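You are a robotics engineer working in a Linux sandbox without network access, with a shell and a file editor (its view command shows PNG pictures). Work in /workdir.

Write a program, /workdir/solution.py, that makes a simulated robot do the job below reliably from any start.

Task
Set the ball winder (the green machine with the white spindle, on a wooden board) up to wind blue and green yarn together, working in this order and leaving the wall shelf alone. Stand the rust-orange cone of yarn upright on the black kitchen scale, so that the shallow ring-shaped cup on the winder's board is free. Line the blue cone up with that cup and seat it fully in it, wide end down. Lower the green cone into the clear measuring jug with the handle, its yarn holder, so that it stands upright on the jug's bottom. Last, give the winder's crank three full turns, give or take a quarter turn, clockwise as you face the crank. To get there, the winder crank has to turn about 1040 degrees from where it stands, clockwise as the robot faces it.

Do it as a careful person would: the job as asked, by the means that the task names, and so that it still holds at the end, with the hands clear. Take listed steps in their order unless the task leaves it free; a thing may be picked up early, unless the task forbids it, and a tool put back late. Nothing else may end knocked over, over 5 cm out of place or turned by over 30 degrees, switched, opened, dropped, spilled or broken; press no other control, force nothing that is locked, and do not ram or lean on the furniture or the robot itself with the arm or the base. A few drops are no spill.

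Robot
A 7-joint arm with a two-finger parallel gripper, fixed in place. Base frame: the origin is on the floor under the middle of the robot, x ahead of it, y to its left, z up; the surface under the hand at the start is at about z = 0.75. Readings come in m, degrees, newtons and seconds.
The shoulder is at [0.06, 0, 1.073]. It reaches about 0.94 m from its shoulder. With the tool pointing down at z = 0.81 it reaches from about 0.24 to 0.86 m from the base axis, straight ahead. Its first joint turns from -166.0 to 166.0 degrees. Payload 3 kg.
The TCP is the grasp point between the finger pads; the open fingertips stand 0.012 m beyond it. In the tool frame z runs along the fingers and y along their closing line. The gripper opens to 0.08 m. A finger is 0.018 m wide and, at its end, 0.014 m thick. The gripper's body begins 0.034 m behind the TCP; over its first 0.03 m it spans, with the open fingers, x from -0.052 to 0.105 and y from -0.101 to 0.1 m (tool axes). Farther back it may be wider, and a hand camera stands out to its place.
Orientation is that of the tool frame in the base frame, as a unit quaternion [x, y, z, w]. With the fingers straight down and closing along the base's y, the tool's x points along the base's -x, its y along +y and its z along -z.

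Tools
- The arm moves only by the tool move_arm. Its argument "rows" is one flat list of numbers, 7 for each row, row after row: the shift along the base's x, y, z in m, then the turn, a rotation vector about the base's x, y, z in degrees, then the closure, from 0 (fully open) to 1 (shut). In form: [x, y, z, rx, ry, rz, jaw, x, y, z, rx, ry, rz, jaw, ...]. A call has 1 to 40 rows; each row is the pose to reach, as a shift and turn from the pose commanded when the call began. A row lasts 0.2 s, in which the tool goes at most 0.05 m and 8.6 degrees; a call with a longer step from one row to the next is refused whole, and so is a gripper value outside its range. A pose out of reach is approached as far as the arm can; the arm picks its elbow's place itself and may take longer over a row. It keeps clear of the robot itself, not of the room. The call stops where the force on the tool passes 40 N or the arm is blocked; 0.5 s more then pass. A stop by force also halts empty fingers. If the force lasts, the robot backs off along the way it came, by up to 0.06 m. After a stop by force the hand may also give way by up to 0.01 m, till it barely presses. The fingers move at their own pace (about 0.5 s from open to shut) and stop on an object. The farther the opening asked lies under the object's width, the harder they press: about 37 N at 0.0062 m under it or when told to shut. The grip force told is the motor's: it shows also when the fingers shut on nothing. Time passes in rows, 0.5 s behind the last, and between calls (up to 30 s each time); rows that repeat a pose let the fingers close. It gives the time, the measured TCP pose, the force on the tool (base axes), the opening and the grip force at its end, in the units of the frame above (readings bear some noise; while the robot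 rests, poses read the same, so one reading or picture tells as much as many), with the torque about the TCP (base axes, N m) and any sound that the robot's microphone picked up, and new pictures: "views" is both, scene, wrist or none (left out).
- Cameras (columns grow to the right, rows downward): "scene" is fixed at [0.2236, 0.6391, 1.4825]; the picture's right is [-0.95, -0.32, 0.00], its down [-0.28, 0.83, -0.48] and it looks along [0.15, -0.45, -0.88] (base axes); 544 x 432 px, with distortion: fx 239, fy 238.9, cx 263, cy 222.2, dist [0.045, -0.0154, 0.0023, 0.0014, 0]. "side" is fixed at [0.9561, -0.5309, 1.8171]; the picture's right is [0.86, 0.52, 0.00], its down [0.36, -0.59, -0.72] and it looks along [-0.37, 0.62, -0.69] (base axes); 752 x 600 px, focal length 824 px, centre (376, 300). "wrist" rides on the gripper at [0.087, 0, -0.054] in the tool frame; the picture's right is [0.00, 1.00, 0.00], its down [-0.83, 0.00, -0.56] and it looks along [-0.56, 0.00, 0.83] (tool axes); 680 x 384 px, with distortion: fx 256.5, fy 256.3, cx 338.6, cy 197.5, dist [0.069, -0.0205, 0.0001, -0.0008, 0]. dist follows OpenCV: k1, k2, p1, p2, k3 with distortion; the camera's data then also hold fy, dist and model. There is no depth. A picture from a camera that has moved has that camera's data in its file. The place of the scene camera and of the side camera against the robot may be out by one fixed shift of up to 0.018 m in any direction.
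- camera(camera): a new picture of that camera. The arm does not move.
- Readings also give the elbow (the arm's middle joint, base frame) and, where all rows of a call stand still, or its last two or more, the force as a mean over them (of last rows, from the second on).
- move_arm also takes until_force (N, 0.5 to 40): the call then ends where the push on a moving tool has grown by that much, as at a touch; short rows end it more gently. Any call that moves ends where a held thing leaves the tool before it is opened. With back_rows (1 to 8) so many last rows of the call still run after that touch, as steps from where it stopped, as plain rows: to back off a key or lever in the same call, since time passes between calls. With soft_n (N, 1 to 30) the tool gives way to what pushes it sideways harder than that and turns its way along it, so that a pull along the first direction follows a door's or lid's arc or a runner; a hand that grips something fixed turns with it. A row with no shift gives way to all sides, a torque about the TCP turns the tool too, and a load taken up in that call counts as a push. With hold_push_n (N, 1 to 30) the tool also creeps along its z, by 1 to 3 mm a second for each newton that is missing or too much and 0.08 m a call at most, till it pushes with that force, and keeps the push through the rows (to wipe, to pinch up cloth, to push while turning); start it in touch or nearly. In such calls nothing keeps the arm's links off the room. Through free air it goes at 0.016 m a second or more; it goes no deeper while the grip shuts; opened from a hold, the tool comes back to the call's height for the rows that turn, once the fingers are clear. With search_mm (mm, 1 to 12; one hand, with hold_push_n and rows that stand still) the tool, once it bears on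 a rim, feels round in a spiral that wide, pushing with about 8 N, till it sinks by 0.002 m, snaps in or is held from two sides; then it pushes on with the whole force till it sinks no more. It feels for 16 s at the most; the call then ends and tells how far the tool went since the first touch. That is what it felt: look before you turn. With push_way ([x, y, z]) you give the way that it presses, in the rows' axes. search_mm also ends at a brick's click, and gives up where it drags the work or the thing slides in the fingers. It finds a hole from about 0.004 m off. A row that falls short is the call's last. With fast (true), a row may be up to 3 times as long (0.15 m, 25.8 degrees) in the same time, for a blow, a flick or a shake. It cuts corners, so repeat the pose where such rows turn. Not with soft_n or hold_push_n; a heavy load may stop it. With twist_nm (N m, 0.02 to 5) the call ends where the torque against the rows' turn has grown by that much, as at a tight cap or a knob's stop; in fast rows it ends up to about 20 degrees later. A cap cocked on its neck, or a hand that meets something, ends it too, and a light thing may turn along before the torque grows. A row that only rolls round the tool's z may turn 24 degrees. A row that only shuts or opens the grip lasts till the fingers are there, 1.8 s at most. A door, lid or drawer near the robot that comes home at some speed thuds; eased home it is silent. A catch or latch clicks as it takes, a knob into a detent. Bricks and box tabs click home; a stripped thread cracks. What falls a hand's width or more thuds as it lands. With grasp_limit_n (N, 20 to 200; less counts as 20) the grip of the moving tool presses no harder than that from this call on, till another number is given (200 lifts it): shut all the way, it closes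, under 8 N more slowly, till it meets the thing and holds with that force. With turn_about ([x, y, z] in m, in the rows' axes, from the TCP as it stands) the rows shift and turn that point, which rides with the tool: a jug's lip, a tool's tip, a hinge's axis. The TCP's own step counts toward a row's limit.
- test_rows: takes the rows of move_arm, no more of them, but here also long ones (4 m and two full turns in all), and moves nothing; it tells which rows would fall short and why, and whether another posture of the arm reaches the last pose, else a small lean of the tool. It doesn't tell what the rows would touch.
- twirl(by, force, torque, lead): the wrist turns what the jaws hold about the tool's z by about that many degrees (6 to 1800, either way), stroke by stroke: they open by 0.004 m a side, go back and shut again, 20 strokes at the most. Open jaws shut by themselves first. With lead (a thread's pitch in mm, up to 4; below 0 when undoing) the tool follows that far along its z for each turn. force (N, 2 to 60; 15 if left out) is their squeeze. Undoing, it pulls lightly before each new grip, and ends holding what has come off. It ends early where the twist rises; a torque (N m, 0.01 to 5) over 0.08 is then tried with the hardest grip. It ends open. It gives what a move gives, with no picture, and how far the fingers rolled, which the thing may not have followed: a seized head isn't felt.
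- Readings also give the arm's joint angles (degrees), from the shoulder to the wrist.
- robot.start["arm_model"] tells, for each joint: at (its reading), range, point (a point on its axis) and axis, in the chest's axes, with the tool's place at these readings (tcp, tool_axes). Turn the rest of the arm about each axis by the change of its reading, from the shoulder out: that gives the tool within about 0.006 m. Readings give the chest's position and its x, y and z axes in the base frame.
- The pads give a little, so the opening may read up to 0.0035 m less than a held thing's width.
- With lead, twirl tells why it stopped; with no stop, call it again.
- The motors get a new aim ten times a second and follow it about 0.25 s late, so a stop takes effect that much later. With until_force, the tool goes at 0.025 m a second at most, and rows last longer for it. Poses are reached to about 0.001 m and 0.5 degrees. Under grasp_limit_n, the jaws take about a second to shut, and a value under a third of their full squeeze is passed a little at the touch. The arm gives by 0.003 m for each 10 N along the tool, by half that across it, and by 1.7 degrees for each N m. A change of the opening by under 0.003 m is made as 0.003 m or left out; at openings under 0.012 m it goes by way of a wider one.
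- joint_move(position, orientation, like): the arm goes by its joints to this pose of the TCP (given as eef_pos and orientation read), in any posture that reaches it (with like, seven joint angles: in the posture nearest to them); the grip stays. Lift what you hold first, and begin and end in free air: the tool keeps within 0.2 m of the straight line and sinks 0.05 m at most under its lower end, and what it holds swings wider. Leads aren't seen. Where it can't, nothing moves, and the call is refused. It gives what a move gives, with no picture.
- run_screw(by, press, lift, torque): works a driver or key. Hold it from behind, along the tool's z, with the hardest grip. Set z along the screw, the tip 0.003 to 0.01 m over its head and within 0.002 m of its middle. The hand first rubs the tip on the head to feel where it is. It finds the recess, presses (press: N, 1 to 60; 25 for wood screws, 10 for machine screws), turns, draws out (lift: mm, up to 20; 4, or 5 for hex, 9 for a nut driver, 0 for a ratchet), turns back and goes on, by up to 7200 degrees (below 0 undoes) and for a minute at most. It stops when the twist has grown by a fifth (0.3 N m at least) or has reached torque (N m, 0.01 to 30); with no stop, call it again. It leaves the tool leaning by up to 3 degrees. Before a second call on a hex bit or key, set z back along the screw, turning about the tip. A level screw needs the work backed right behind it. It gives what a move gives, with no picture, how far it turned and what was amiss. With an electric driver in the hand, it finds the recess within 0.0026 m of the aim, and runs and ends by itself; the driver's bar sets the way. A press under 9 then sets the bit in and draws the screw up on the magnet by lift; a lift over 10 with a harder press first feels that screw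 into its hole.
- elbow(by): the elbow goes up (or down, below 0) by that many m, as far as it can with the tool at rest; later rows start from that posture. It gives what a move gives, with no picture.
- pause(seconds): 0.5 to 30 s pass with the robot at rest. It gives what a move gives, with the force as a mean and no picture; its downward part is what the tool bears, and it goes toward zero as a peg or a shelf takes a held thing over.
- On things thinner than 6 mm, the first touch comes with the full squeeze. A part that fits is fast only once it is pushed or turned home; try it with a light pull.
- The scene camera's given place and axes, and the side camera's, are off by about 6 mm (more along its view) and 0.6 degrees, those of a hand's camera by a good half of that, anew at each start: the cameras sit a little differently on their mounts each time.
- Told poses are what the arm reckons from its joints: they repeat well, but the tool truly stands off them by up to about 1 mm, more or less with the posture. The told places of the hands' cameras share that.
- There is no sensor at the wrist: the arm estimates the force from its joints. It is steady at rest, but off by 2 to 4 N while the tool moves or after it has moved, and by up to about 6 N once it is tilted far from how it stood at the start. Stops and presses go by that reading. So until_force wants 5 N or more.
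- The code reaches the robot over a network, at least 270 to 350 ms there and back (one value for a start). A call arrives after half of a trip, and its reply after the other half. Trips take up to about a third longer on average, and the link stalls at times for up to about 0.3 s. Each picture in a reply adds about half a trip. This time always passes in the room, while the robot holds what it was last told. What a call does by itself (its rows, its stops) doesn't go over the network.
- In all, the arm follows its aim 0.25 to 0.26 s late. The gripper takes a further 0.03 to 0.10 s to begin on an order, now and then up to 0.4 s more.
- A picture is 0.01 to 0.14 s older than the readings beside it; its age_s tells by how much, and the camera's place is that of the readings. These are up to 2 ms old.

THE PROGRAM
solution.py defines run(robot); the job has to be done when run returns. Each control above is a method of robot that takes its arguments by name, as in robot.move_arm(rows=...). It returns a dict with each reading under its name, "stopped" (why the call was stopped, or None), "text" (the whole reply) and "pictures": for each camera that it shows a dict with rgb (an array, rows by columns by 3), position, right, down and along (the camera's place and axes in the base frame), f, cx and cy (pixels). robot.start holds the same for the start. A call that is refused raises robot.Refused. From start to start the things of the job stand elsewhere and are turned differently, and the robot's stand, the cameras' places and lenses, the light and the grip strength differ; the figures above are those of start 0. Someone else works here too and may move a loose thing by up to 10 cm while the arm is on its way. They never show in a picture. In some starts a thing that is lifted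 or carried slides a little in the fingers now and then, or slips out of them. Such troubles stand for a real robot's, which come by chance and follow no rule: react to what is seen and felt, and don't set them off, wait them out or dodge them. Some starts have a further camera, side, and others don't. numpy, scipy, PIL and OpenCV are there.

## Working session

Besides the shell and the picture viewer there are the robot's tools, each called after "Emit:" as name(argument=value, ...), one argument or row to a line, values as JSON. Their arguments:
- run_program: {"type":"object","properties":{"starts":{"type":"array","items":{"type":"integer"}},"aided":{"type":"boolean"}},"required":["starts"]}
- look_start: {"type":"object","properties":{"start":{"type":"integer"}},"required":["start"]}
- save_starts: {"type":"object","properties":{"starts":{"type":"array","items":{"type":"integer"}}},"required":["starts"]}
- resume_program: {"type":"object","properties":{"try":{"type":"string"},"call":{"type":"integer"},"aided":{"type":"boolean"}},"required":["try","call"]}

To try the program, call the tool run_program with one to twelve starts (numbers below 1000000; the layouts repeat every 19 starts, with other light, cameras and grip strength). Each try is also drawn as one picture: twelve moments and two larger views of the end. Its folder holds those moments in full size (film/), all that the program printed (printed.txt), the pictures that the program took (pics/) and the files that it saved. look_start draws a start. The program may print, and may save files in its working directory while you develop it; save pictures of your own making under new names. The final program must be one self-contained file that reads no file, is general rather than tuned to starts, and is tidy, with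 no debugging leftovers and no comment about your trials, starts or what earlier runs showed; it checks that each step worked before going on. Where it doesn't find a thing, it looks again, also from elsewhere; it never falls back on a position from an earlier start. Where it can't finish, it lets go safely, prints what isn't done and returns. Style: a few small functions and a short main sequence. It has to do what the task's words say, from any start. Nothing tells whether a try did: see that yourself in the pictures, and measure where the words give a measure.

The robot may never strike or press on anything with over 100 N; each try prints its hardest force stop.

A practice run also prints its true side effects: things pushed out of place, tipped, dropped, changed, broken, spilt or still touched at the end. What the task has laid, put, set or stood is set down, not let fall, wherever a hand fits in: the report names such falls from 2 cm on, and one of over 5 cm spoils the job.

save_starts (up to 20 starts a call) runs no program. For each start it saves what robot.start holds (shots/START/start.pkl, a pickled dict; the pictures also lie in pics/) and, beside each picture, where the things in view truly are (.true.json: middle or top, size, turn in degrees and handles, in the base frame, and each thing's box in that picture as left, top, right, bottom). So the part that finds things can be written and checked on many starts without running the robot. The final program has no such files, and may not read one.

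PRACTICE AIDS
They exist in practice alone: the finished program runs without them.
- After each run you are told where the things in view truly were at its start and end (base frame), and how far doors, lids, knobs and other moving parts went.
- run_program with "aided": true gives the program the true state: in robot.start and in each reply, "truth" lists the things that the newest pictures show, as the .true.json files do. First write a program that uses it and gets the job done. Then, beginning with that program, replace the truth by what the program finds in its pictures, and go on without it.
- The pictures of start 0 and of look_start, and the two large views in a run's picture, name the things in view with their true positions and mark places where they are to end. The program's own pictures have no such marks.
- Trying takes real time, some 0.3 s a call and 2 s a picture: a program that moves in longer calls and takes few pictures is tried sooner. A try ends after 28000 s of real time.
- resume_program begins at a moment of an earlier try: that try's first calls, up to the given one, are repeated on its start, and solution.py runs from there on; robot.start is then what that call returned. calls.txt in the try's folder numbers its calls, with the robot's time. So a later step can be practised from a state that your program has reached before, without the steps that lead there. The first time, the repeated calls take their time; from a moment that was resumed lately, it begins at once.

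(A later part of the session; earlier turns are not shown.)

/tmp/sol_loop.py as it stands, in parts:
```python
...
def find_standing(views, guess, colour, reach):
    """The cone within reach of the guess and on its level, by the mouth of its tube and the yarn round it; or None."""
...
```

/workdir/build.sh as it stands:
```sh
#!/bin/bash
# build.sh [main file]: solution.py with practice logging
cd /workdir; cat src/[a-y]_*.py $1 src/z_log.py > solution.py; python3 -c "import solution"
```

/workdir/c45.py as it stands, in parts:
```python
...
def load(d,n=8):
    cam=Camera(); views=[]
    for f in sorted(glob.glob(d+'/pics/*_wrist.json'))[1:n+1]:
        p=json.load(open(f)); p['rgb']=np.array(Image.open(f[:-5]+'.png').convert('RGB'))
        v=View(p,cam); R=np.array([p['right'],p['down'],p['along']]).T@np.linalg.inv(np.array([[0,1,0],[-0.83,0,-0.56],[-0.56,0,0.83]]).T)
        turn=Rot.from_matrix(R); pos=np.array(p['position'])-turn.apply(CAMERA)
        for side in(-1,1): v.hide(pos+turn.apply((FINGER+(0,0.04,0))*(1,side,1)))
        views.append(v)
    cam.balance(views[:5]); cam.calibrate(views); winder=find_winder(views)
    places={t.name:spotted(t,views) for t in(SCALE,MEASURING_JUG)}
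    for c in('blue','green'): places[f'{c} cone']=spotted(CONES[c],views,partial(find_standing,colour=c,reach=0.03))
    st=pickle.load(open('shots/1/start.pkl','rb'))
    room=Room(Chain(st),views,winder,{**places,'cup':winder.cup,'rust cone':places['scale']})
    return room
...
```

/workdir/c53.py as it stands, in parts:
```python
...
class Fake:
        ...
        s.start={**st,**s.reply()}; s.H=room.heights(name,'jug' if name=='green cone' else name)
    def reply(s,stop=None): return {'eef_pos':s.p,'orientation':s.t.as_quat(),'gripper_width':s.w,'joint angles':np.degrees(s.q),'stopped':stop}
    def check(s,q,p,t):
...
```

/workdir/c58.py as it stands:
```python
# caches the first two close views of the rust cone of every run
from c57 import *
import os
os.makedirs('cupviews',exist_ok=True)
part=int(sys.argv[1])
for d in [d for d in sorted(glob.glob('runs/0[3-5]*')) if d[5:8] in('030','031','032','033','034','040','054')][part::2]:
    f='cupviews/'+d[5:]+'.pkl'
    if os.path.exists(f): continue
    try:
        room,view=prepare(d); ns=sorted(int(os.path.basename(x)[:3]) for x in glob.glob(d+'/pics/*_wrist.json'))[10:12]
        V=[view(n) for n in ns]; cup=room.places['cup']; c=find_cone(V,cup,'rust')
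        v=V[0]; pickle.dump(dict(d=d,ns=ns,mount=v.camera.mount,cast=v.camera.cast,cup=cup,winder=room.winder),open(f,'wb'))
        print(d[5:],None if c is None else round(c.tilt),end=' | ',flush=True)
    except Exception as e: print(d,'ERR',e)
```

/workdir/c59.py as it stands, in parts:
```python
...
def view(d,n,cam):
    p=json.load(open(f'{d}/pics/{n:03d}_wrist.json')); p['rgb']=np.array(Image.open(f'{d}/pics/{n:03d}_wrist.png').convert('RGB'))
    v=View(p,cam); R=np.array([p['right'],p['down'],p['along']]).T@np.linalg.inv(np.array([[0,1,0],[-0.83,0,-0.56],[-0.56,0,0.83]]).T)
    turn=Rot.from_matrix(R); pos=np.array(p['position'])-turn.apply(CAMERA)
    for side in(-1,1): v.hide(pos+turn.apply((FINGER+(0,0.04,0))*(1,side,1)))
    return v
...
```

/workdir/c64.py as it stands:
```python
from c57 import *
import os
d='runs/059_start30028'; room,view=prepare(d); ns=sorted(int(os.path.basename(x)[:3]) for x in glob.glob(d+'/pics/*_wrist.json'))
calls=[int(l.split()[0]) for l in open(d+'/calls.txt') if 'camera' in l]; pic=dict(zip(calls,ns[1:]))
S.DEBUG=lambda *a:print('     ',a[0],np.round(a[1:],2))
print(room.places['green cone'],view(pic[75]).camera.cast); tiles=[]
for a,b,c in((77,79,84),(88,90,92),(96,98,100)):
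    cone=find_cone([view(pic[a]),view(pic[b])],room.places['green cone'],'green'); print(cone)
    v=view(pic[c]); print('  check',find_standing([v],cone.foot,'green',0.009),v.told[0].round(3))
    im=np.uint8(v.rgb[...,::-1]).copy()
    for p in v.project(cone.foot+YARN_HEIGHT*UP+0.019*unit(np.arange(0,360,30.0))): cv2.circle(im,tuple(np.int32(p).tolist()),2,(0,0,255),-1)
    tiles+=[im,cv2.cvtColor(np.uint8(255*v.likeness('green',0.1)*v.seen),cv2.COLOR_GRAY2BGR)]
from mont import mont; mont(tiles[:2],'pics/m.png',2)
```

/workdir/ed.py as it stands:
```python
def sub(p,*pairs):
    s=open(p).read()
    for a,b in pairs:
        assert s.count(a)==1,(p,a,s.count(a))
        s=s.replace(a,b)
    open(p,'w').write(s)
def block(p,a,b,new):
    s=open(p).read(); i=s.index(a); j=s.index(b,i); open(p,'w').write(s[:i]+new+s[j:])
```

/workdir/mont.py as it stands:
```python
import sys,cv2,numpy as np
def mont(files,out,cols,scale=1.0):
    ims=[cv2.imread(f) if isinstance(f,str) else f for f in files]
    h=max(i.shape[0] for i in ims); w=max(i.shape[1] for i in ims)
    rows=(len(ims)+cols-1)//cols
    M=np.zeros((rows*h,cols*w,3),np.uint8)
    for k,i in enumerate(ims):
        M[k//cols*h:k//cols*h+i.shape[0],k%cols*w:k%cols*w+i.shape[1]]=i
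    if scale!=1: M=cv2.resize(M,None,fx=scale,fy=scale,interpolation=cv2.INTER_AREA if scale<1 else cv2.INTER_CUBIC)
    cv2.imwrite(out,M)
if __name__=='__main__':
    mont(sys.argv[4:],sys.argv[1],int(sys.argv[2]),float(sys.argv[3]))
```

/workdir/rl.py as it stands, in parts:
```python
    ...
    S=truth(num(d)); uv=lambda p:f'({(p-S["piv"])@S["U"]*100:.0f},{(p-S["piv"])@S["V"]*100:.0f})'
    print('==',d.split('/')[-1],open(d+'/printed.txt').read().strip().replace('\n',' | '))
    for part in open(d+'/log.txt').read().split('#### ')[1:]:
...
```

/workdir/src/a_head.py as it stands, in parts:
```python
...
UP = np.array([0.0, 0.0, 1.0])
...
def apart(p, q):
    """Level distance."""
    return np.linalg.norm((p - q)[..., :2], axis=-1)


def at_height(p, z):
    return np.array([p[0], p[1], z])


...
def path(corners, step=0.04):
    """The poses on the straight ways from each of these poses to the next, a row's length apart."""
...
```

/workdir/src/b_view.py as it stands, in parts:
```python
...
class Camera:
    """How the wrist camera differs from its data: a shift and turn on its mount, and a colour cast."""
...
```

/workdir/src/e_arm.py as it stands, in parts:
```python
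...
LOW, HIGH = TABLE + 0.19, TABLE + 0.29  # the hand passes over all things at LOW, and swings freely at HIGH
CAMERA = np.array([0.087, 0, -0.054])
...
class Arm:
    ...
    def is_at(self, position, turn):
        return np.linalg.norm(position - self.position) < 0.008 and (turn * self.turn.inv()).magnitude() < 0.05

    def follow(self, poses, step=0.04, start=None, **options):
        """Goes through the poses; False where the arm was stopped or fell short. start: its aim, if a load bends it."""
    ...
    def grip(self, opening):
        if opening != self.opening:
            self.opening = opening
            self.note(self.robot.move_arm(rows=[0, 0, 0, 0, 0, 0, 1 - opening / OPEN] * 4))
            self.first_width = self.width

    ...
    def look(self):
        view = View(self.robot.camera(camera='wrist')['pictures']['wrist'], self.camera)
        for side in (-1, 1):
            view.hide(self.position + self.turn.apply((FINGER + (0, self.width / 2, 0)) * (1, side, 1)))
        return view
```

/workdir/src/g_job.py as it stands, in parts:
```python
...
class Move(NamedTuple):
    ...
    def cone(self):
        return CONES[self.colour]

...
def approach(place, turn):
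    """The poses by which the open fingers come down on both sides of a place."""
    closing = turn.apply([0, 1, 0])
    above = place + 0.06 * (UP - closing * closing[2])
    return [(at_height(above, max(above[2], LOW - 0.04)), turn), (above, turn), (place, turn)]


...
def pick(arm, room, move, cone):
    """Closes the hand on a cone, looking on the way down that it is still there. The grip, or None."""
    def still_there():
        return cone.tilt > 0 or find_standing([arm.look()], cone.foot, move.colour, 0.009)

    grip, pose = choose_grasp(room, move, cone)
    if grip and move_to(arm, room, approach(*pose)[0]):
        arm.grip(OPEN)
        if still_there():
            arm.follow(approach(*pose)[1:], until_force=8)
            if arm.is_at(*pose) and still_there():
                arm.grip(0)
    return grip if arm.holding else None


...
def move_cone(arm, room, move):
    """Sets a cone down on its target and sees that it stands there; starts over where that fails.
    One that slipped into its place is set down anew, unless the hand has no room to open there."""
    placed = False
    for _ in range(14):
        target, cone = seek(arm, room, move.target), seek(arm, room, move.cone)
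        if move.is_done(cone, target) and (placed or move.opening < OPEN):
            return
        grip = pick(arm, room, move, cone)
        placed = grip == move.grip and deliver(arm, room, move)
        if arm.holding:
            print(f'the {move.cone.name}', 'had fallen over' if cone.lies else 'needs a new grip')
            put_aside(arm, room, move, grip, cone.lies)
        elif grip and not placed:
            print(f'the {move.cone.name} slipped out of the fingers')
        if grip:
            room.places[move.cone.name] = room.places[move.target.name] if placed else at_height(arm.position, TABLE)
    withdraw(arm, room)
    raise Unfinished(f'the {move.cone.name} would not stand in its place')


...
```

View /workdir/pics/m.png

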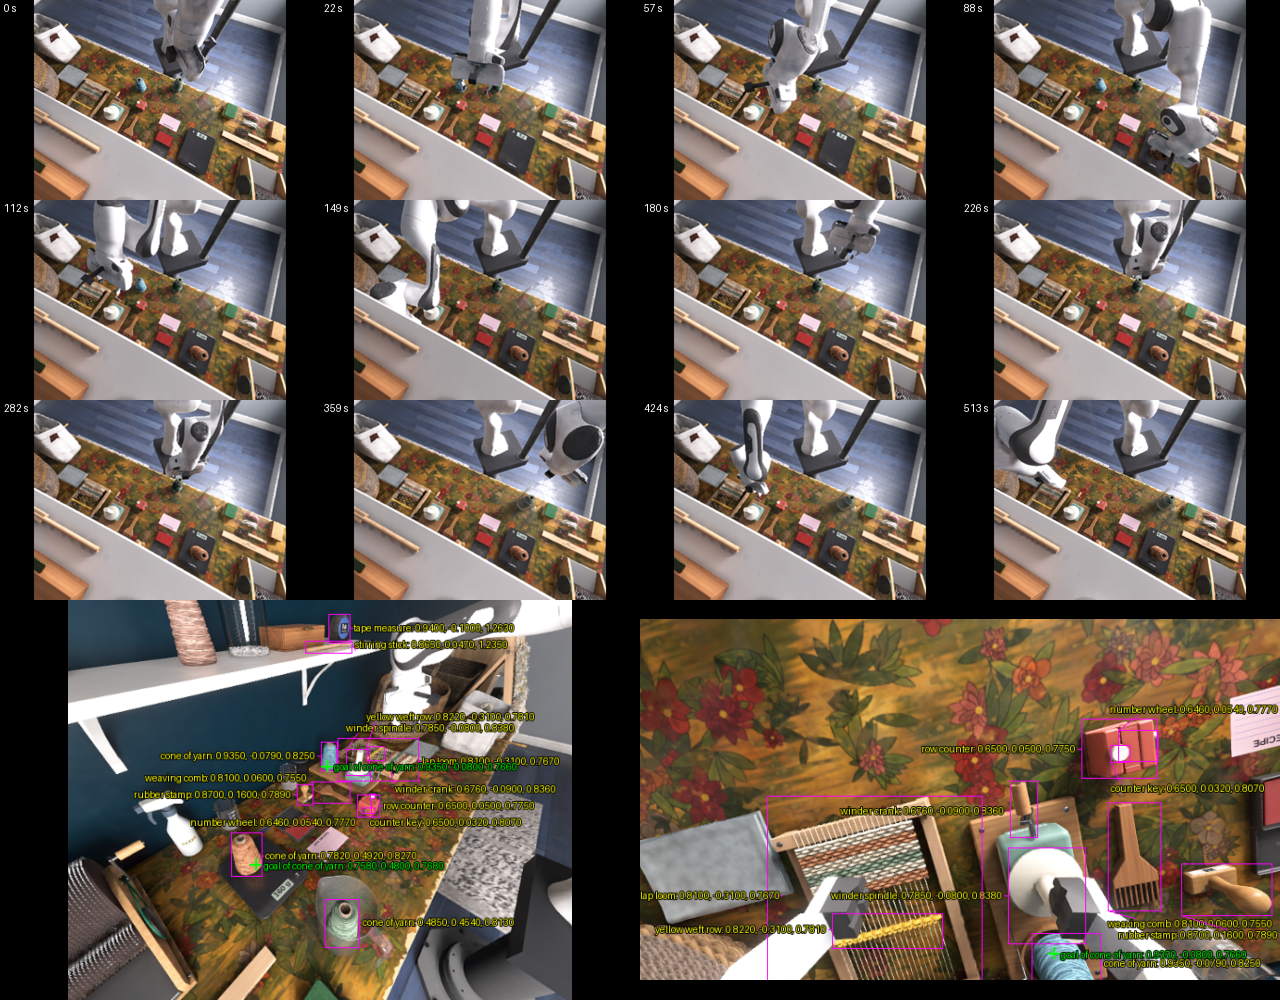

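```bash
cd /workdir && python3 - <<'E'
from ed import sub
sub('c64.py',("((77,79,84),(88,90,92),(96,98,100))","((77,79,86),(90,92,96),(100,102,106),(150,152,156))"),("mont(tiles[:2],'pics/m.png',2)","mont(tiles[:2]+tiles[-2:],'pics/m.png',2)"))
E
python3 c64.py
```

```text
[0.14175 0.369   0.75   ] [-0.06673633  0.00112644]
      stand [0.91 0.92]
      stand [0.54 0.71]
      lean [0.94]
Cone(foot=array([0.14175, 0.368  , 0.75   ]), axis=array([0., 0., 1.]))
      stand [0.55 0.3 ]
  check None [0.122 0.282 0.905]
      stand [0.89 0.85]
      stand [0.55 0.66]
      lean [1.15]
Cone(foot=array([0.1415, 0.368 , 0.75  ]), axis=array([0., 0., 1.]))
      stand [0.49 0.3 ]
  check None [0.121 0.283 0.904]
      stand [0.88 0.86]
      stand [0.6  0.68]
      lean [1.16]
Cone(foot=array([0.1415 , 0.36875, 0.75   ]), axis=array([0., 0., 1.]))
      stand [0.52 0.3 ]
  check None [0.122 0.283 0.905]
      stand [0.89 0.85]
      stand [0.58 0.65]
      lean [1.51]
Cone(foot=array([0.1415, 0.3685, 0.75  ]), axis=array([0., 0., 1.]))
      stand [0.46 0.65]
  check Cone(foot=array([0.1405, 0.3735, 0.75  ]), axis=array([0., 0., 1.])) [0.122 0.284 0.906]
```

View /workdir/pics/m.png

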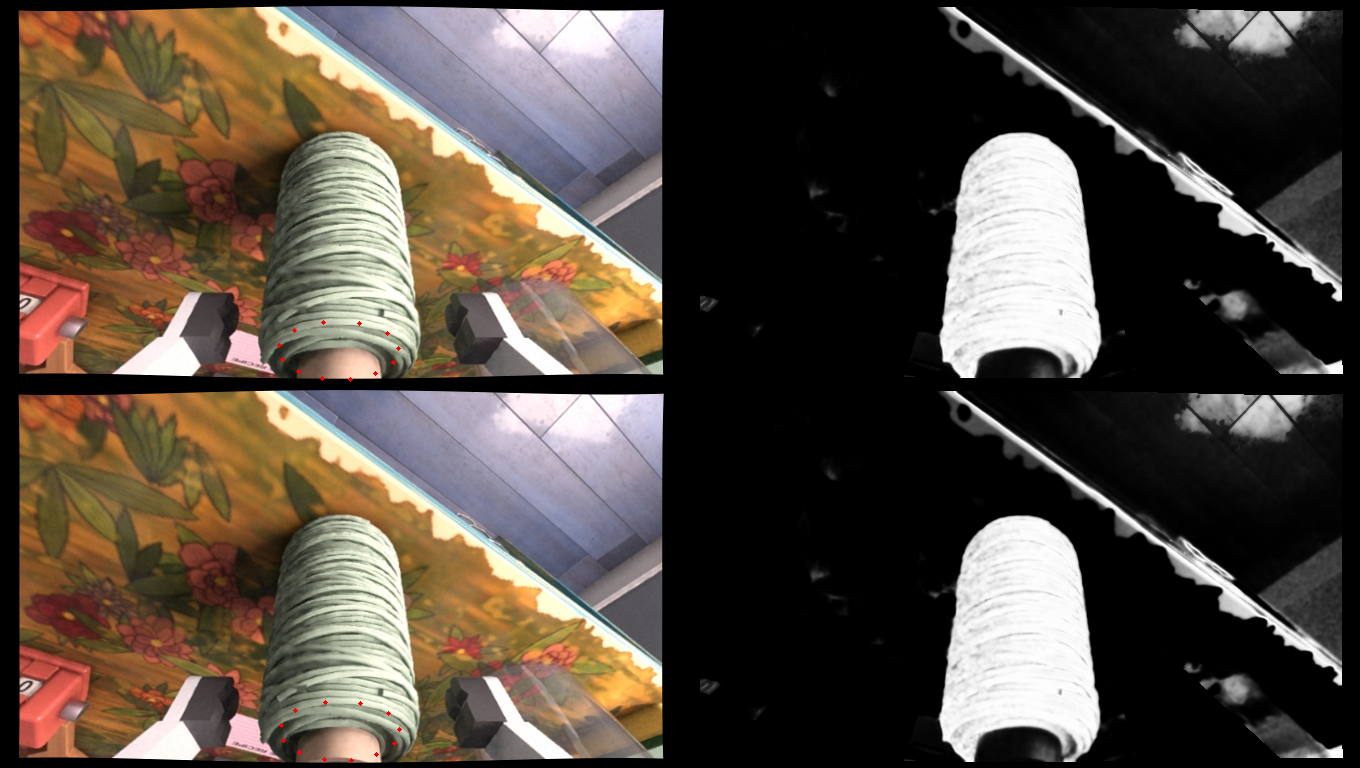

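```bash
cd /workdir && cat > c65.py <<'E'
from c45 import *
T=[];N=[]
for d in sorted(glob.glob('runs/0[3-5]*')):
    if d[5:8] not in('030','031','032','033','034','040','054','059'): continue
    p=json.load(open(d+'/pics/000_wrist.json')); a=np.array(p['along']); dn=np.array(p['down'])
    pitch=np.degrees(np.arccos(-a[2])); h=np.array(Image.open(d+'/pics/000_wrist.png')).shape
    rel=np.array([-0.087,0,0.04]); al=np.array([-np.sin(np.radians(pitch)),0,np.cos(np.radians(pitch))]); do=np.array([-al[2],0,al[0]])
    T.append([p['f'],p['cy'],pitch,h[0],h[1],p['cy']+p['fy']*(rel@do)/(rel@al)]); N.append(d[9:])
T=np.array(T); print('f cy pitch rows cols mouth_v'); print(np.percentile(T,[0,10,50,90,100],axis=0).round(1)); print(T[N.index('start30028')].round(1))
print([(N[i],T[i,5].round()) for i in np.argsort(-T[:,5])[:6]])
R=[]
for f in glob.glob('shots/*/start.pkl'):
    s=pickle.load(open(f,'rb')); p=s['pictures']['wrist']; t=Rot.from_quat(s['orientation']).inv()
    R.append([*t.apply(np.array(p['position'])-s['eef_pos'])*1000,p['f'],p['cy']])
print(len(R)); print(np.percentile(R,[0,50,100],axis=0).round(1))
E
python3 c65.py; grep -h -A4 "PIC .* still_there" runs/05[15]*/log.txt | grep -c stand
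```

```text
f cy pitch rows cols mouth_v
[[256.5 197.5  33.9 384.  680.  351.3]
 [256.5 197.5  34.1 384.  680.  351.5]
 [256.5 197.5  34.2 384.  680.  352. ]
 [256.5 197.5  34.3 384.  680.  352.7]
 [256.5 197.5  34.3 384.  680.  353.8]]
[256.5 197.5  34.2 384.  680.  352. ]
[('start30008', np.float64(354.0)), ('start2016', np.float64(354.0)), ('start2008', np.float64(353.0)), ('start103', np.float64(353.0)), ('start2002', np.float64(353.0)), ('start113', np.float64(353.0))]
19
[[ 85.6  -1.  -54.4 256.5 197.5]
 [ 86.9   0.3 -54.2 256.5 197.5]
 [ 87.5   1.  -53.9 256.5 197.5]]
0
```

```bash
cd /workdir && cat > c66.py <<'E'
# every picture taken at a grip pose or just above it, with the check's scores
from c59 import *
import re
TRUE={}
def pics(d):
    for f in sorted(glob.glob(d+'/pics/*_wrist.json'))[9:]:
        p=json.load(open(f)); R=np.array([p['right'],p['down'],p['along']]).T@np.linalg.inv(np.array([[0,1,0],[-0.83,0,-0.56],[-0.56,0,0.83]]).T)
        turn=Rot.from_matrix(R); yield int(os.path.basename(f)[:3]),np.array(p['position'])-turn.apply(CAMERA),turn
def checks():
  for f in sorted(glob.glob('cupviews/*.pkl')):
    D=pickle.load(open(f,'rb')); cam=Camera(); cam.mount,cam.cast=D['mount'],D['cast']; P=list(pics(D['d']))
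    for (n0,p0,t0),(n,p,t) in zip(P,P[1:]):
        if apart(p,p0)<0.004 and 0.05<p0[2]-p[2]<0.075 and p[2]<0.865:
            upright=t.apply(UP)[2]<-0.99; colour='green' if upright else 'rust' if apart(p,D['cup'])<0.01 else 'blue'
            yield D['d'][9:],colour,p-(0.101 if upright else 0.092)*UP,view(D['d'],n0,cam),view(D['d'],n,cam)
if __name__=='__main__':
  R={}
  for name,colour,foot,v0,v in checks():
    row=[]
    for x in(v0,v):
        S.DEBUG=lambda *a:row.extend(a[1:]); find_standing([x],foot,colour,0.009)
    R.setdefault(colour,[]).append(row)
  for c,T in R.items(): print(c,len(T),'above: mouth yarn, at grip: mouth yarn\n',np.percentile(T,[0,5,25,50],axis=0).round(2))
E
(OMP_NUM_THREADS=1 python3 - <<'E'
import re
s=open('c58.py').read().replace("'054')","'054','059')"); open('c58.py','w').write(s)
E
OMP_NUM_THREADS=1 python3 c58.py 0 > f0.txt & sleep 1; OMP_NUM_THREADS=1 python3 c58.py 1 > f1.txt; wait); python3 c66.py
```

```text
rust 72 above: mouth yarn, at grip: mouth yarn
 [[0.56 0.1  0.61 0.15]
 [0.83 0.72 0.7  0.6 ]
 [0.83 0.78 0.75 0.75]
 [0.83 0.81 0.77 0.8 ]]
blue 83 above: mouth yarn, at grip: mouth yarn
 [[0.43 0.   0.33 0.  ]
 [0.83 0.71 0.64 0.52]
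 [0.83 0.88 0.75 0.8 ]
 [0.83 0.9  0.77 0.84]]
green 87 above: mouth yarn, at grip: mouth yarn
 [[0.72 0.55 0.33 0.3 ]
 [0.74 0.66 0.43 0.43]
 [0.79 0.69 0.52 0.59]
 [0.82 0.7  0.65 0.63]]
```

```bash
cd /workdir && python3 - <<'E'
from ed import sub
sub('src/g_job.py',("""    above = place + 0.06 * (UP - closing * closing[2])
    return [(at_height(above, max(above[2], LOW - 0.04)), turn), (above, turn), (place, turn)]
""","""    way = [place + above * (UP - closing * closing[2]) for above in (0.06, 0.03, 0)]
    return [(p, turn) for p in (at_height(way[0], max(way[0][2], LOW - 0.04)), *way)]
"""),
("""    def still_there():
        return cone.tilt > 0 or find_standing([arm.look()], cone.foot, move.colour, 0.009)
""","""    def come_down(poses):
        if cone.tilt > 0 or find_standing([arm.look()], cone.foot, move.colour, 0.009):
            arm.follow(poses, until_force=8)
        return arm.is_at(*poses[-1])
"""),
("""        if still_there():
            arm.follow(approach(*pose)[1:], until_force=8)
            if arm.is_at(*pose) and still_there():
                arm.grip(0)
""","""        if come_down(approach(*pose)[1:-1]) and come_down([pose]):
            arm.grip(0)
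"""))
import glob,collections
H=collections.defaultdict(list)
for d in sorted(glob.glob('runs/0[3-5]*')):
    if d[5:8] not in('030','031','032','033','034','040','054','059'): continue
    n=sum('camera' in l for l in open(d+'/calls.txt')); t=open(d+'/printed.txt').read(); k=t.count('slipped')+t.count('fallen')+t.count('new grip')
    H[(k,n)].append(d[5:9]+d[14:])
for k in sorted(H): print(k,len(H[k]),*(H[k] if len(H[k])<9 else []))
E
./build.sh
```

```text
(0, 39) 26
(0, 41) 1 033_2002
(0, 42) 2 030_102 040_30003
(0, 43) 10
(0, 44) 3 030_105 031_109 031_110
(0, 45) 3 030_104 033_2008 034_2017
(0, 46) 1 032_116
(0, 49) 1 032_118
(0, 51) 1 030_100
(0, 62) 1 032_115
(0, 74) 1 059_30028
(1, 42) 2 034_2018 059_30024
(1, 44) 5 033_2001 034_2014 054_30011 054_30012 054_30013
(1, 48) 1 040_30007
(1, 50) 2 040_30001 059_30022
(2, 49) 1 059_30023
(2, 51) 1 054_30017
(2, 53) 1 054_30014
(2, 55) 1 040_30006
(2, 65) 1 054_30019
(5, 63) 1 054_30018
(5, 72) 1 034_2011
(14, 112) 1 034_2015
```

```bash
cd /workdir && python3 - <<'E'
import glob,re,os
for d in '032_start115 030_start100 032_start118 032_start116 030_start104 030_start105 031_start109 031_start110 033_start2008 034_start2017 030_start102 033_start2002'.split():
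    f=f'runs/{d}/log.txt'
    if not os.path.exists(f): print(d,'no log'); continue
    s=''
    for l in open(f):
        m=re.match(r'\d+ PIC \d+ (.*)',l)
        if m: w=m[1]; s+='o' if 'sweep' in w else 'k' if 'see_crank' in w else 'l' if 'look_down' in w else 'D' if 'deliver' in w else 'c'
        elif 'MOVED' in l: s+='[M]'
    print(d,s)
E
cat runs/034_start2011/printed.txt | tr '\n' ';'; ls runs/03*/log.txt | wc -l
```

```text
032_start115 no log
030_start100 no log
032_start118 no log
032_start116 no log
030_start104 no log
030_start105 no log
031_start109 no log
031_start110 no log
033_start2008 no log
034_start2017 no log
030_start102 no log
033_start2002 no log
the rust cone slipped out of the fingers;the rust cone slipped out of the fingers;done: rust cone onto the scale;the blue cone slipped out of the fingers;the blue cone slipped out of the fingers;done: blue cone into the cup;the green cone slipped out of the fingers;done: green cone into the jug;done: three turns of the crank;3
```

```bash
cd /workdir && cat > c67.py <<'E'
# letters for the pictures of unlogged runs: o overview, l look from above, c check over a cone, g at the grip, D with a load
from c66 import *
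for d in sys.argv[1:]:
    s=''; last=None
    for n,p,t in pics('runs/'+d):
        s+=(' ' if last is not None and apart(p,last)>0.2 else '')+('o' if p[2]>1.09 else 'l' if p[2]>0.945 else 'g' if p[2]<0.87 else 'c' if p[2]<0.92 else 'D'); last=p
    print(d,s)
E
python3 c67.py 059_start30025 032_start115 030_start100 032_start118 032_start116 030_start104 030_start105 031_start109 031_start110 033_start2008 034_start2017 030_start102 033_start2002 059_start30021 034_start2011
```

```text
059_start30025 l llcg clll l llcg clll lllcgllll llll
032_start115 l llcg clll l llc l ll llcg lllcgclll l llcg l llllcg lllcgllll llll
030_start100 l llcg clll l llcg clll lllcglllcglllcgllll llllll
032_start118 l llcg clll l llcg clll lllcg lllcg lllcgllll llll
032_start116 l llcg clll l llcg l llllcg clll l llcg llll llll
030_start104 l llcg clll l llcg clll lllc lllllcg llll llll
030_start105 l llcg l llcg clll l llcg clll l llcg llll llll
031_start109 l llcg clll l llcg l ll cg clll l llcg llll llll
031_start110 l llcg clll l llcg l llcg clll l llcg llll llll
033_start2008 l llcg clll l llc l llllcg clll lllcgllll llll
034_start2017 l llcg clll l llc l llllcg clll l llcg llll llll
030_start102 l llcg l ll clll l llcg clll l llcg llll llll
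033_start2002 l llcg clll l llcg clll l llcg llll llllll
059_start30021 l llcg clll l llc l llcg clll l llcg llll llll
034_start2011 l llcg l ll llcg l ll cg clll l llcg l llllcg l llllcg clll l llcg l ll llcg llll llll
```

Emit:
run_program(
  starts=[30028,100,118],
  aided=true,
)

```text
start 30028: the program ran to its end; ended at 391 s after 169 calls; force stops 0; side effects: none; picture: runs/060_start30028/film.png
truly, at the start (base frame, m): cone of yarn middle [0.718, 0.534, 0.825], turned -45.0 degrees; kitchen scale pan top [0.196, 0.805, 0.768], turned -45.0 degrees; cone of yarn middle [0.39, 0.289, 0.809], turned 174.0 degrees; cone cup of the ball winder top [0.718, 0.534, 0.766], turned -45.0 degrees; cone of yarn middle [0.143, 0.369, 0.809], turned -23.0 degrees; dye jug top [0.01, 0.544, 0.754], turned 63.0 degrees; winder crank middle [0.548, 0.338, 0.83], turned to 40.0 degrees (shut 0.0, open 360.0); counter key middle [0.437, 0.412, 0.807], slid to -0.0 (shut 0.0, open 0.005); measuring jug middle [0.017, 0.557, 0.822], turned 63.0 degrees; stirring stick middle [0.578, 0.575, 1.235], turned -45.0 degrees; number wheel middle [0.418, 0.425, 0.777], turned to -0.0 degrees (shut 0.0, open 360.0); row counter middle [0.424, 0.424, 0.775], turned -45.0 degrees; index card middle [0.279, 0.591, 0.75], turned -45.0 degrees
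truly, at the end (base frame, m): cone of yarn middle [0.198, 0.803, 0.827], turned -53.0 degrees; kitchen scale pan top [0.196, 0.805, 0.768], turned -45.0 degrees; cone of yarn middle [0.716, 0.534, 0.825], turned -108.0 degrees; cone cup of the ball winder top [0.718, 0.534, 0.766], turned -45.0 degrees; cone of yarn middle [0.008, 0.539, 0.813], turned -79.0 degrees; dye jug top [0.01, 0.543, 0.754], turned 63.0 degrees; winder crank middle [0.54, 0.345, 0.836], turned to 1095.8 degrees (shut 0.0, open 360.0); winder spindle middle [0.611, 0.428, 0.838], turned to 5478.8 degrees (shut 0.0, open 360.0); counter key middle [0.437, 0.412, 0.807], slid to -0.0 (shut 0.0, open 0.005); lap loom middle [0.792, 0.283, 0.767], turned -45.0 degrees; row counter middle [0.424, 0.424, 0.775], turned -45.0 degrees; number wheel middle [0.418, 0.425, 0.777], turned to -0.0 degrees (shut 0.0, open 360.0); yellow weft row middle [0.801, 0.292, 0.781], slid to 0.06 (shut 0.0, open 0.09); stirring stick middle [0.578, 0.575, 1.235], turned -45.0 degrees; weaving comb middle [0.53, 0.545, 0.755], turned -45.0 degrees; rubber stamp middle [0.502, 0.658, 0.789], turned -45.0 degrees
truly, parts that move: winder crank turns from 0 (shut) to 360 (open) degrees: 40 at the start, 40 to 1095.8 on the way, 1095.8 at the end; counter key slides from 0 (shut) to 5 (open) mm: -0 at the start, -0 to -0 on the way, -0 at the end; number wheel turns from 0 (shut) to 360 (open) degrees: -0 at the start, -0 to -0 on the way, -0 at the end; kitchen scale tare button slides from 0 (shut) to 2 (open) mm: -0 at the start, -0 to -0 on the way, -0 at the end; winder spindle turns from 0 (shut) to 360 (open) degrees: 200 at the start, 200 to 5478.8 on the way, 5478.8 at the end; button box lid turns from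 0 (shut) to 100 (open) degrees: -0 at the start, -0 to -0 on the way, -0 at the end; yellow weft row slides from 0 (shut) to 90 (open) mm: 60 at the start, 60 to 60 on the way, 60 at the end; carder feed roller turns from 0 (shut) to 360 (open) degrees: 0 at the start, 0 to 0 on the way, 0 at the end
done: rust cone onto the scale
done: blue cone into the cup
done: green cone into the jug
done: three turns of the crank
calls 169 pics 39 clock 390.4 cpu 30

start 100: the program ran to its end; ended at 417 s after 189 calls; force stops 0; side effects: none; picture: runs/060_start100/film.png
truly, at the start (base frame, m): cone of yarn middle [0.859, 0.392, 0.825], turned -45.0 degrees; kitchen scale pan top [0.338, 0.663, 0.768], turned -45.0 degrees; cone of yarn middle [0.444, 0.044, 0.809], turned -115.0 degrees; cone cup of the ball winder top [0.859, 0.392, 0.766], turned -45.0 degrees; cone of yarn middle [0.371, 0.244, 0.809], turned 52.0 degrees; dye jug top [0.233, 0.316, 0.754], turned 172.0 degrees; winder crank middle [0.689, 0.196, 0.83], turned to 40.0 degrees (shut 0.0, open 360.0); measuring jug middle [0.218, 0.318, 0.822], turned 172.0 degrees; sponge middle [0.021, 0.502, 0.766]; kitchen scale tare button middle [0.303, 0.551, 0.769], slid to -0.0 (shut 0.0, open 0.002); index card middle [0.421, 0.449, 0.75], turned -45.0 degrees
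truly, at the end (base frame, m): cone of yarn middle [0.338, 0.663, 0.827], turned -64.0 degrees; kitchen scale pan top [0.338, 0.663, 0.768], turned -45.0 degrees; cone of yarn middle [0.86, 0.395, 0.825], turned 24.0 degrees; cone cup of the ball winder top [0.859, 0.392, 0.766], turned -45.0 degrees; cone of yarn middle [0.231, 0.318, 0.813], turned -68.0 degrees; dye jug top [0.233, 0.316, 0.754], turned 172.0 degrees; winder crank middle [0.681, 0.204, 0.836], turned to 1094.6 degrees (shut 0.0, open 360.0); winder spindle middle [0.753, 0.286, 0.838], turned to 5473.1 degrees (shut 0.0, open 360.0); counter key middle [0.578, 0.27, 0.807], slid to -0.0 (shut 0.0, open 0.005); lap loom middle [0.933, 0.141, 0.767], turned -45.0 degrees; row counter middle [0.566, 0.283, 0.775], turned -45.0 degrees; number wheel middle [0.56, 0.283, 0.777], turned to -0.0 degrees (shut 0.0, open 360.0); yellow weft row middle [0.942, 0.15, 0.781], slid to 0.06 (shut 0.0, open 0.09); weaving comb middle [0.672, 0.403, 0.755], turned -45.0 degrees; stirring stick middle [0.719, 0.433, 1.235], turned -45.0 degrees; rubber stamp middle [0.643, 0.516, 0.789], turned -45.0 degrees
truly, parts that move: winder crank turns from 0 (shut) to 360 (open) degrees: 40 at the start, 40 to 1094.6 on the way, 1094.6 at the end; kitchen scale tare button slides from 0 (shut) to 2 (open) mm: -0 at the start, -0 to -0 on the way, -0 at the end; counter key slides from 0 (shut) to 5 (open) mm: -0 at the start, -0 to -0 on the way, -0 at the end; mister trigger turns from 0 (shut) to 20 (open) degrees: -0 at the start, -0 to -0 on the way, -0 at the end; number wheel turns from 0 (shut) to 360 (open) degrees: -0 at the start, -0 to -0 on the way, -0 at the end; winder spindle turns from 0 (shut) to 360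 (open) degrees: 200 at the start, 200 to 5473.1 on the way, 5473.1 at the end; carder feed roller turns from 0 (shut) to 360 (open) degrees: 0 at the start, 0 to 0 on the way, 0 at the end; carder drum crank turns from 0 (shut) to 360 (open) degrees: 0 at the start, 0 to 0 on the way, 0 at the end
done: rust cone onto the scale
done: blue cone into the cup
the green cone slipped out of the fingers
done: green cone into the jug
done: three turns of the crank
calls 189 pics 44 clock 416.7 cpu 32

start 118: the program ran to its end; ended at 418 s after 184 calls; force stops 0; side effects: none; picture: runs/060_start118/film.png
truly, at the start (base frame, m): cone of yarn middle [0.788, 0.463, 0.825], turned -45.0 degrees; kitchen scale pan top [0.267, 0.734, 0.768], turned -45.0 degrees; cone of yarn middle [0.532, 0.221, 0.809], turned -147.0 degrees; cone cup of the ball winder top [0.788, 0.463, 0.766], turned -45.0 degrees; cone of yarn middle [0.112, 0.357, 0.809], turned 154.0 degrees; dye jug top [0.271, 0.424, 0.754], turned -70.0 degrees; winder crank middle [0.619, 0.267, 0.83], turned to 40.0 degrees (shut 0.0, open 360.0); measuring jug middle [0.276, 0.41, 0.822], turned -70.0 degrees; counter key middle [0.508, 0.341, 0.807], slid to -0.0 (shut 0.0, open 0.005); number wheel middle [0.489, 0.354, 0.777], turned to -0.0 degrees (shut 0.0, open 360.0); row counter middle [0.495, 0.354, 0.775], turned -45.0 degrees
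truly, at the end (base frame, m): cone of yarn middle [0.268, 0.732, 0.827], turned -63.0 degrees; kitchen scale pan top [0.267, 0.734, 0.768], turned -45.0 degrees; cone of yarn middle [0.789, 0.464, 0.825], turned -62.0 degrees; cone cup of the ball winder top [0.788, 0.463, 0.766], turned -45.0 degrees; cone of yarn middle [0.27, 0.425, 0.813], turned 81.0 degrees; dye jug top [0.271, 0.424, 0.754], turned -70.0 degrees; winder crank middle [0.611, 0.274, 0.836], turned to 1096.7 degrees (shut 0.0, open 360.0); winder spindle middle [0.682, 0.357, 0.838], turned to 5483.3 degrees (shut 0.0, open 360.0); counter key middle [0.508, 0.341, 0.807], slid to -0.0 (shut 0.0, open 0.005); lap loom middle [0.863, 0.212, 0.767], turned -45.0 degrees; row counter middle [0.495, 0.354, 0.775], turned -45.0 degrees; number wheel middle [0.489, 0.354, 0.777], turned to -0.0 degrees (shut 0.0, open 360.0); yellow weft row middle [0.872, 0.221, 0.781], slid to 0.06 (shut 0.0, open 0.09); stirring stick middle [0.649, 0.504, 1.235], turned -45.0 degrees; weaving comb middle [0.601, 0.474, 0.755], turned -45.0 degrees; tape measure middle [0.806, 0.452, 1.263], turned -45.0 degrees
truly, parts that move: winder crank turns from 0 (shut) to 360 (open) degrees: 40 at the start, 40 to 1096.7 on the way, 1096.7 at the end; counter key slides from 0 (shut) to 5 (open) mm: -0 at the start, -0 to -0 on the way, -0 at the end; number wheel turns from 0 (shut) to 360 (open) degrees: -0 at the start, -0 to -0 on the way, -0 at the end; kitchen scale tare button slides from 0 (shut) to 2 (open) mm: -0 at the start, -0 to -0 on the way, -0 at the end; winder spindle turns from 0 (shut) to 360 (open) degrees: 200 at the start, 200 to 5483.3 on the way, 5483.3 at the end; carder feed roller turns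 from 0 (shut) to 360 (open) degrees: 0 at the start, 0 to 0 on the way, 0 at the end; button box lid turns from 0 (shut) to 100 (open) degrees: -0 at the start, -0 to -0 on the way, -0 at the end; yellow weft row slides from 0 (shut) to 90 (open) mm: 60 at the start, 60 to 60 on the way, 60 at the end
done: rust cone onto the scale
done: blue cone into the cup
done: green cone into the jug
done: three turns of the crank
calls 184 pics 45 clock 416.9 cpu 32
```

```bash
cd /workdir && python3 - <<'E'
import glob,re
for f in sorted(glob.glob('runs/060*/log.txt')):
    out=[];want=False
    for l in open(f):
        if 'PIC' in l: want='come_down' in l
        m=re.match(r'\s+\. stand (.*)',l)
        if m and want: out.append(m[1]); want=False
    print(f[5:20],' | '.join(out))
E
python3 rs.py 060 | cut -c1-260
```

```text
060_start100/lo 0.83 0.79 | 0.83 0.7 | 0.83 0.83 | 0.83 0.85 | 0.83 0.75 | 0.83 0.61 | 0.83 0.63 | 0.83 0.65
060_start118/lo 0.83 0.82 | 0.83 0.73 | 0.07 0.0 | 0.83 0.9 | 0.83 0.91 | 0.81 0.72 | 0.78 0.62
060_start30028/ 0.83 0.77 | 0.83 0.71 | 0.83 0.89 | 0.83 0.76 | 0.82 0.69 | 0.79 0.63
== 060_start100 calls 189 pics 44 clock 416.7 cpu 32 | winds 0 picks 4
   pan 0.44 0.8 | jug 0.32 0.38 | margin -1.04 -1.04 | lean 0.42 0.5 | down 0.868/0.0516 0.858/0.0537 | cup 0.62 0.71 | knob 0.65 0.88
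   94 t200 28 carry/deliver [0.37,0.244,1.038] r0.39 tw90 ti0 w 0.0 F [0.5,-0.5,-0.6] STOP 5: LOST is now the me 
== 060_start118 calls 184 pics 45 clock 416.9 cpu 32 | winds 0 picks 3
   pan 0.43 0.78 | jug 0.21 0.3 | margin 1.39 2.58 | lean 0.19 0.46 | down 0.86/0.0541 0.86/0.0536 | cup 0.62 0.69 | knob 0.59 0.75
== 060_start30028 calls 169 pics 39 clock 390.4 cpu 30 | winds 0 picks 3
   pan 0.44 0.79 | jug 0.18 0.31 | margin -2.74 -2.74 | lean 0.39 0.88 | down 0.86/0.0536 0.858/0.0536 | cup 0.6 0.69 | knob 0.43 0.75
```

```bash
cd /workdir && cat final.sh && ./final.sh && wc -l solution.py && awk 'length>120' solution.py | wc -l && grep -n -i "debug\|truth\|open(" solution.py | head; ls v | tail -20
```

```text
#!/bin/bash
# final.sh: solution.py without practice logging
cd /workdir; cat src/[a-y]_*.py | grep -v '^ *DEBUG(' > solution.py; python3 -c "import solution"; wc -l solution.py
1079 solution.py
1079 solution.py
0
a.png
b.png
cand_053.py
cand_059.py
f2015.png
final_030.py
final_034.py
final_040.py
```

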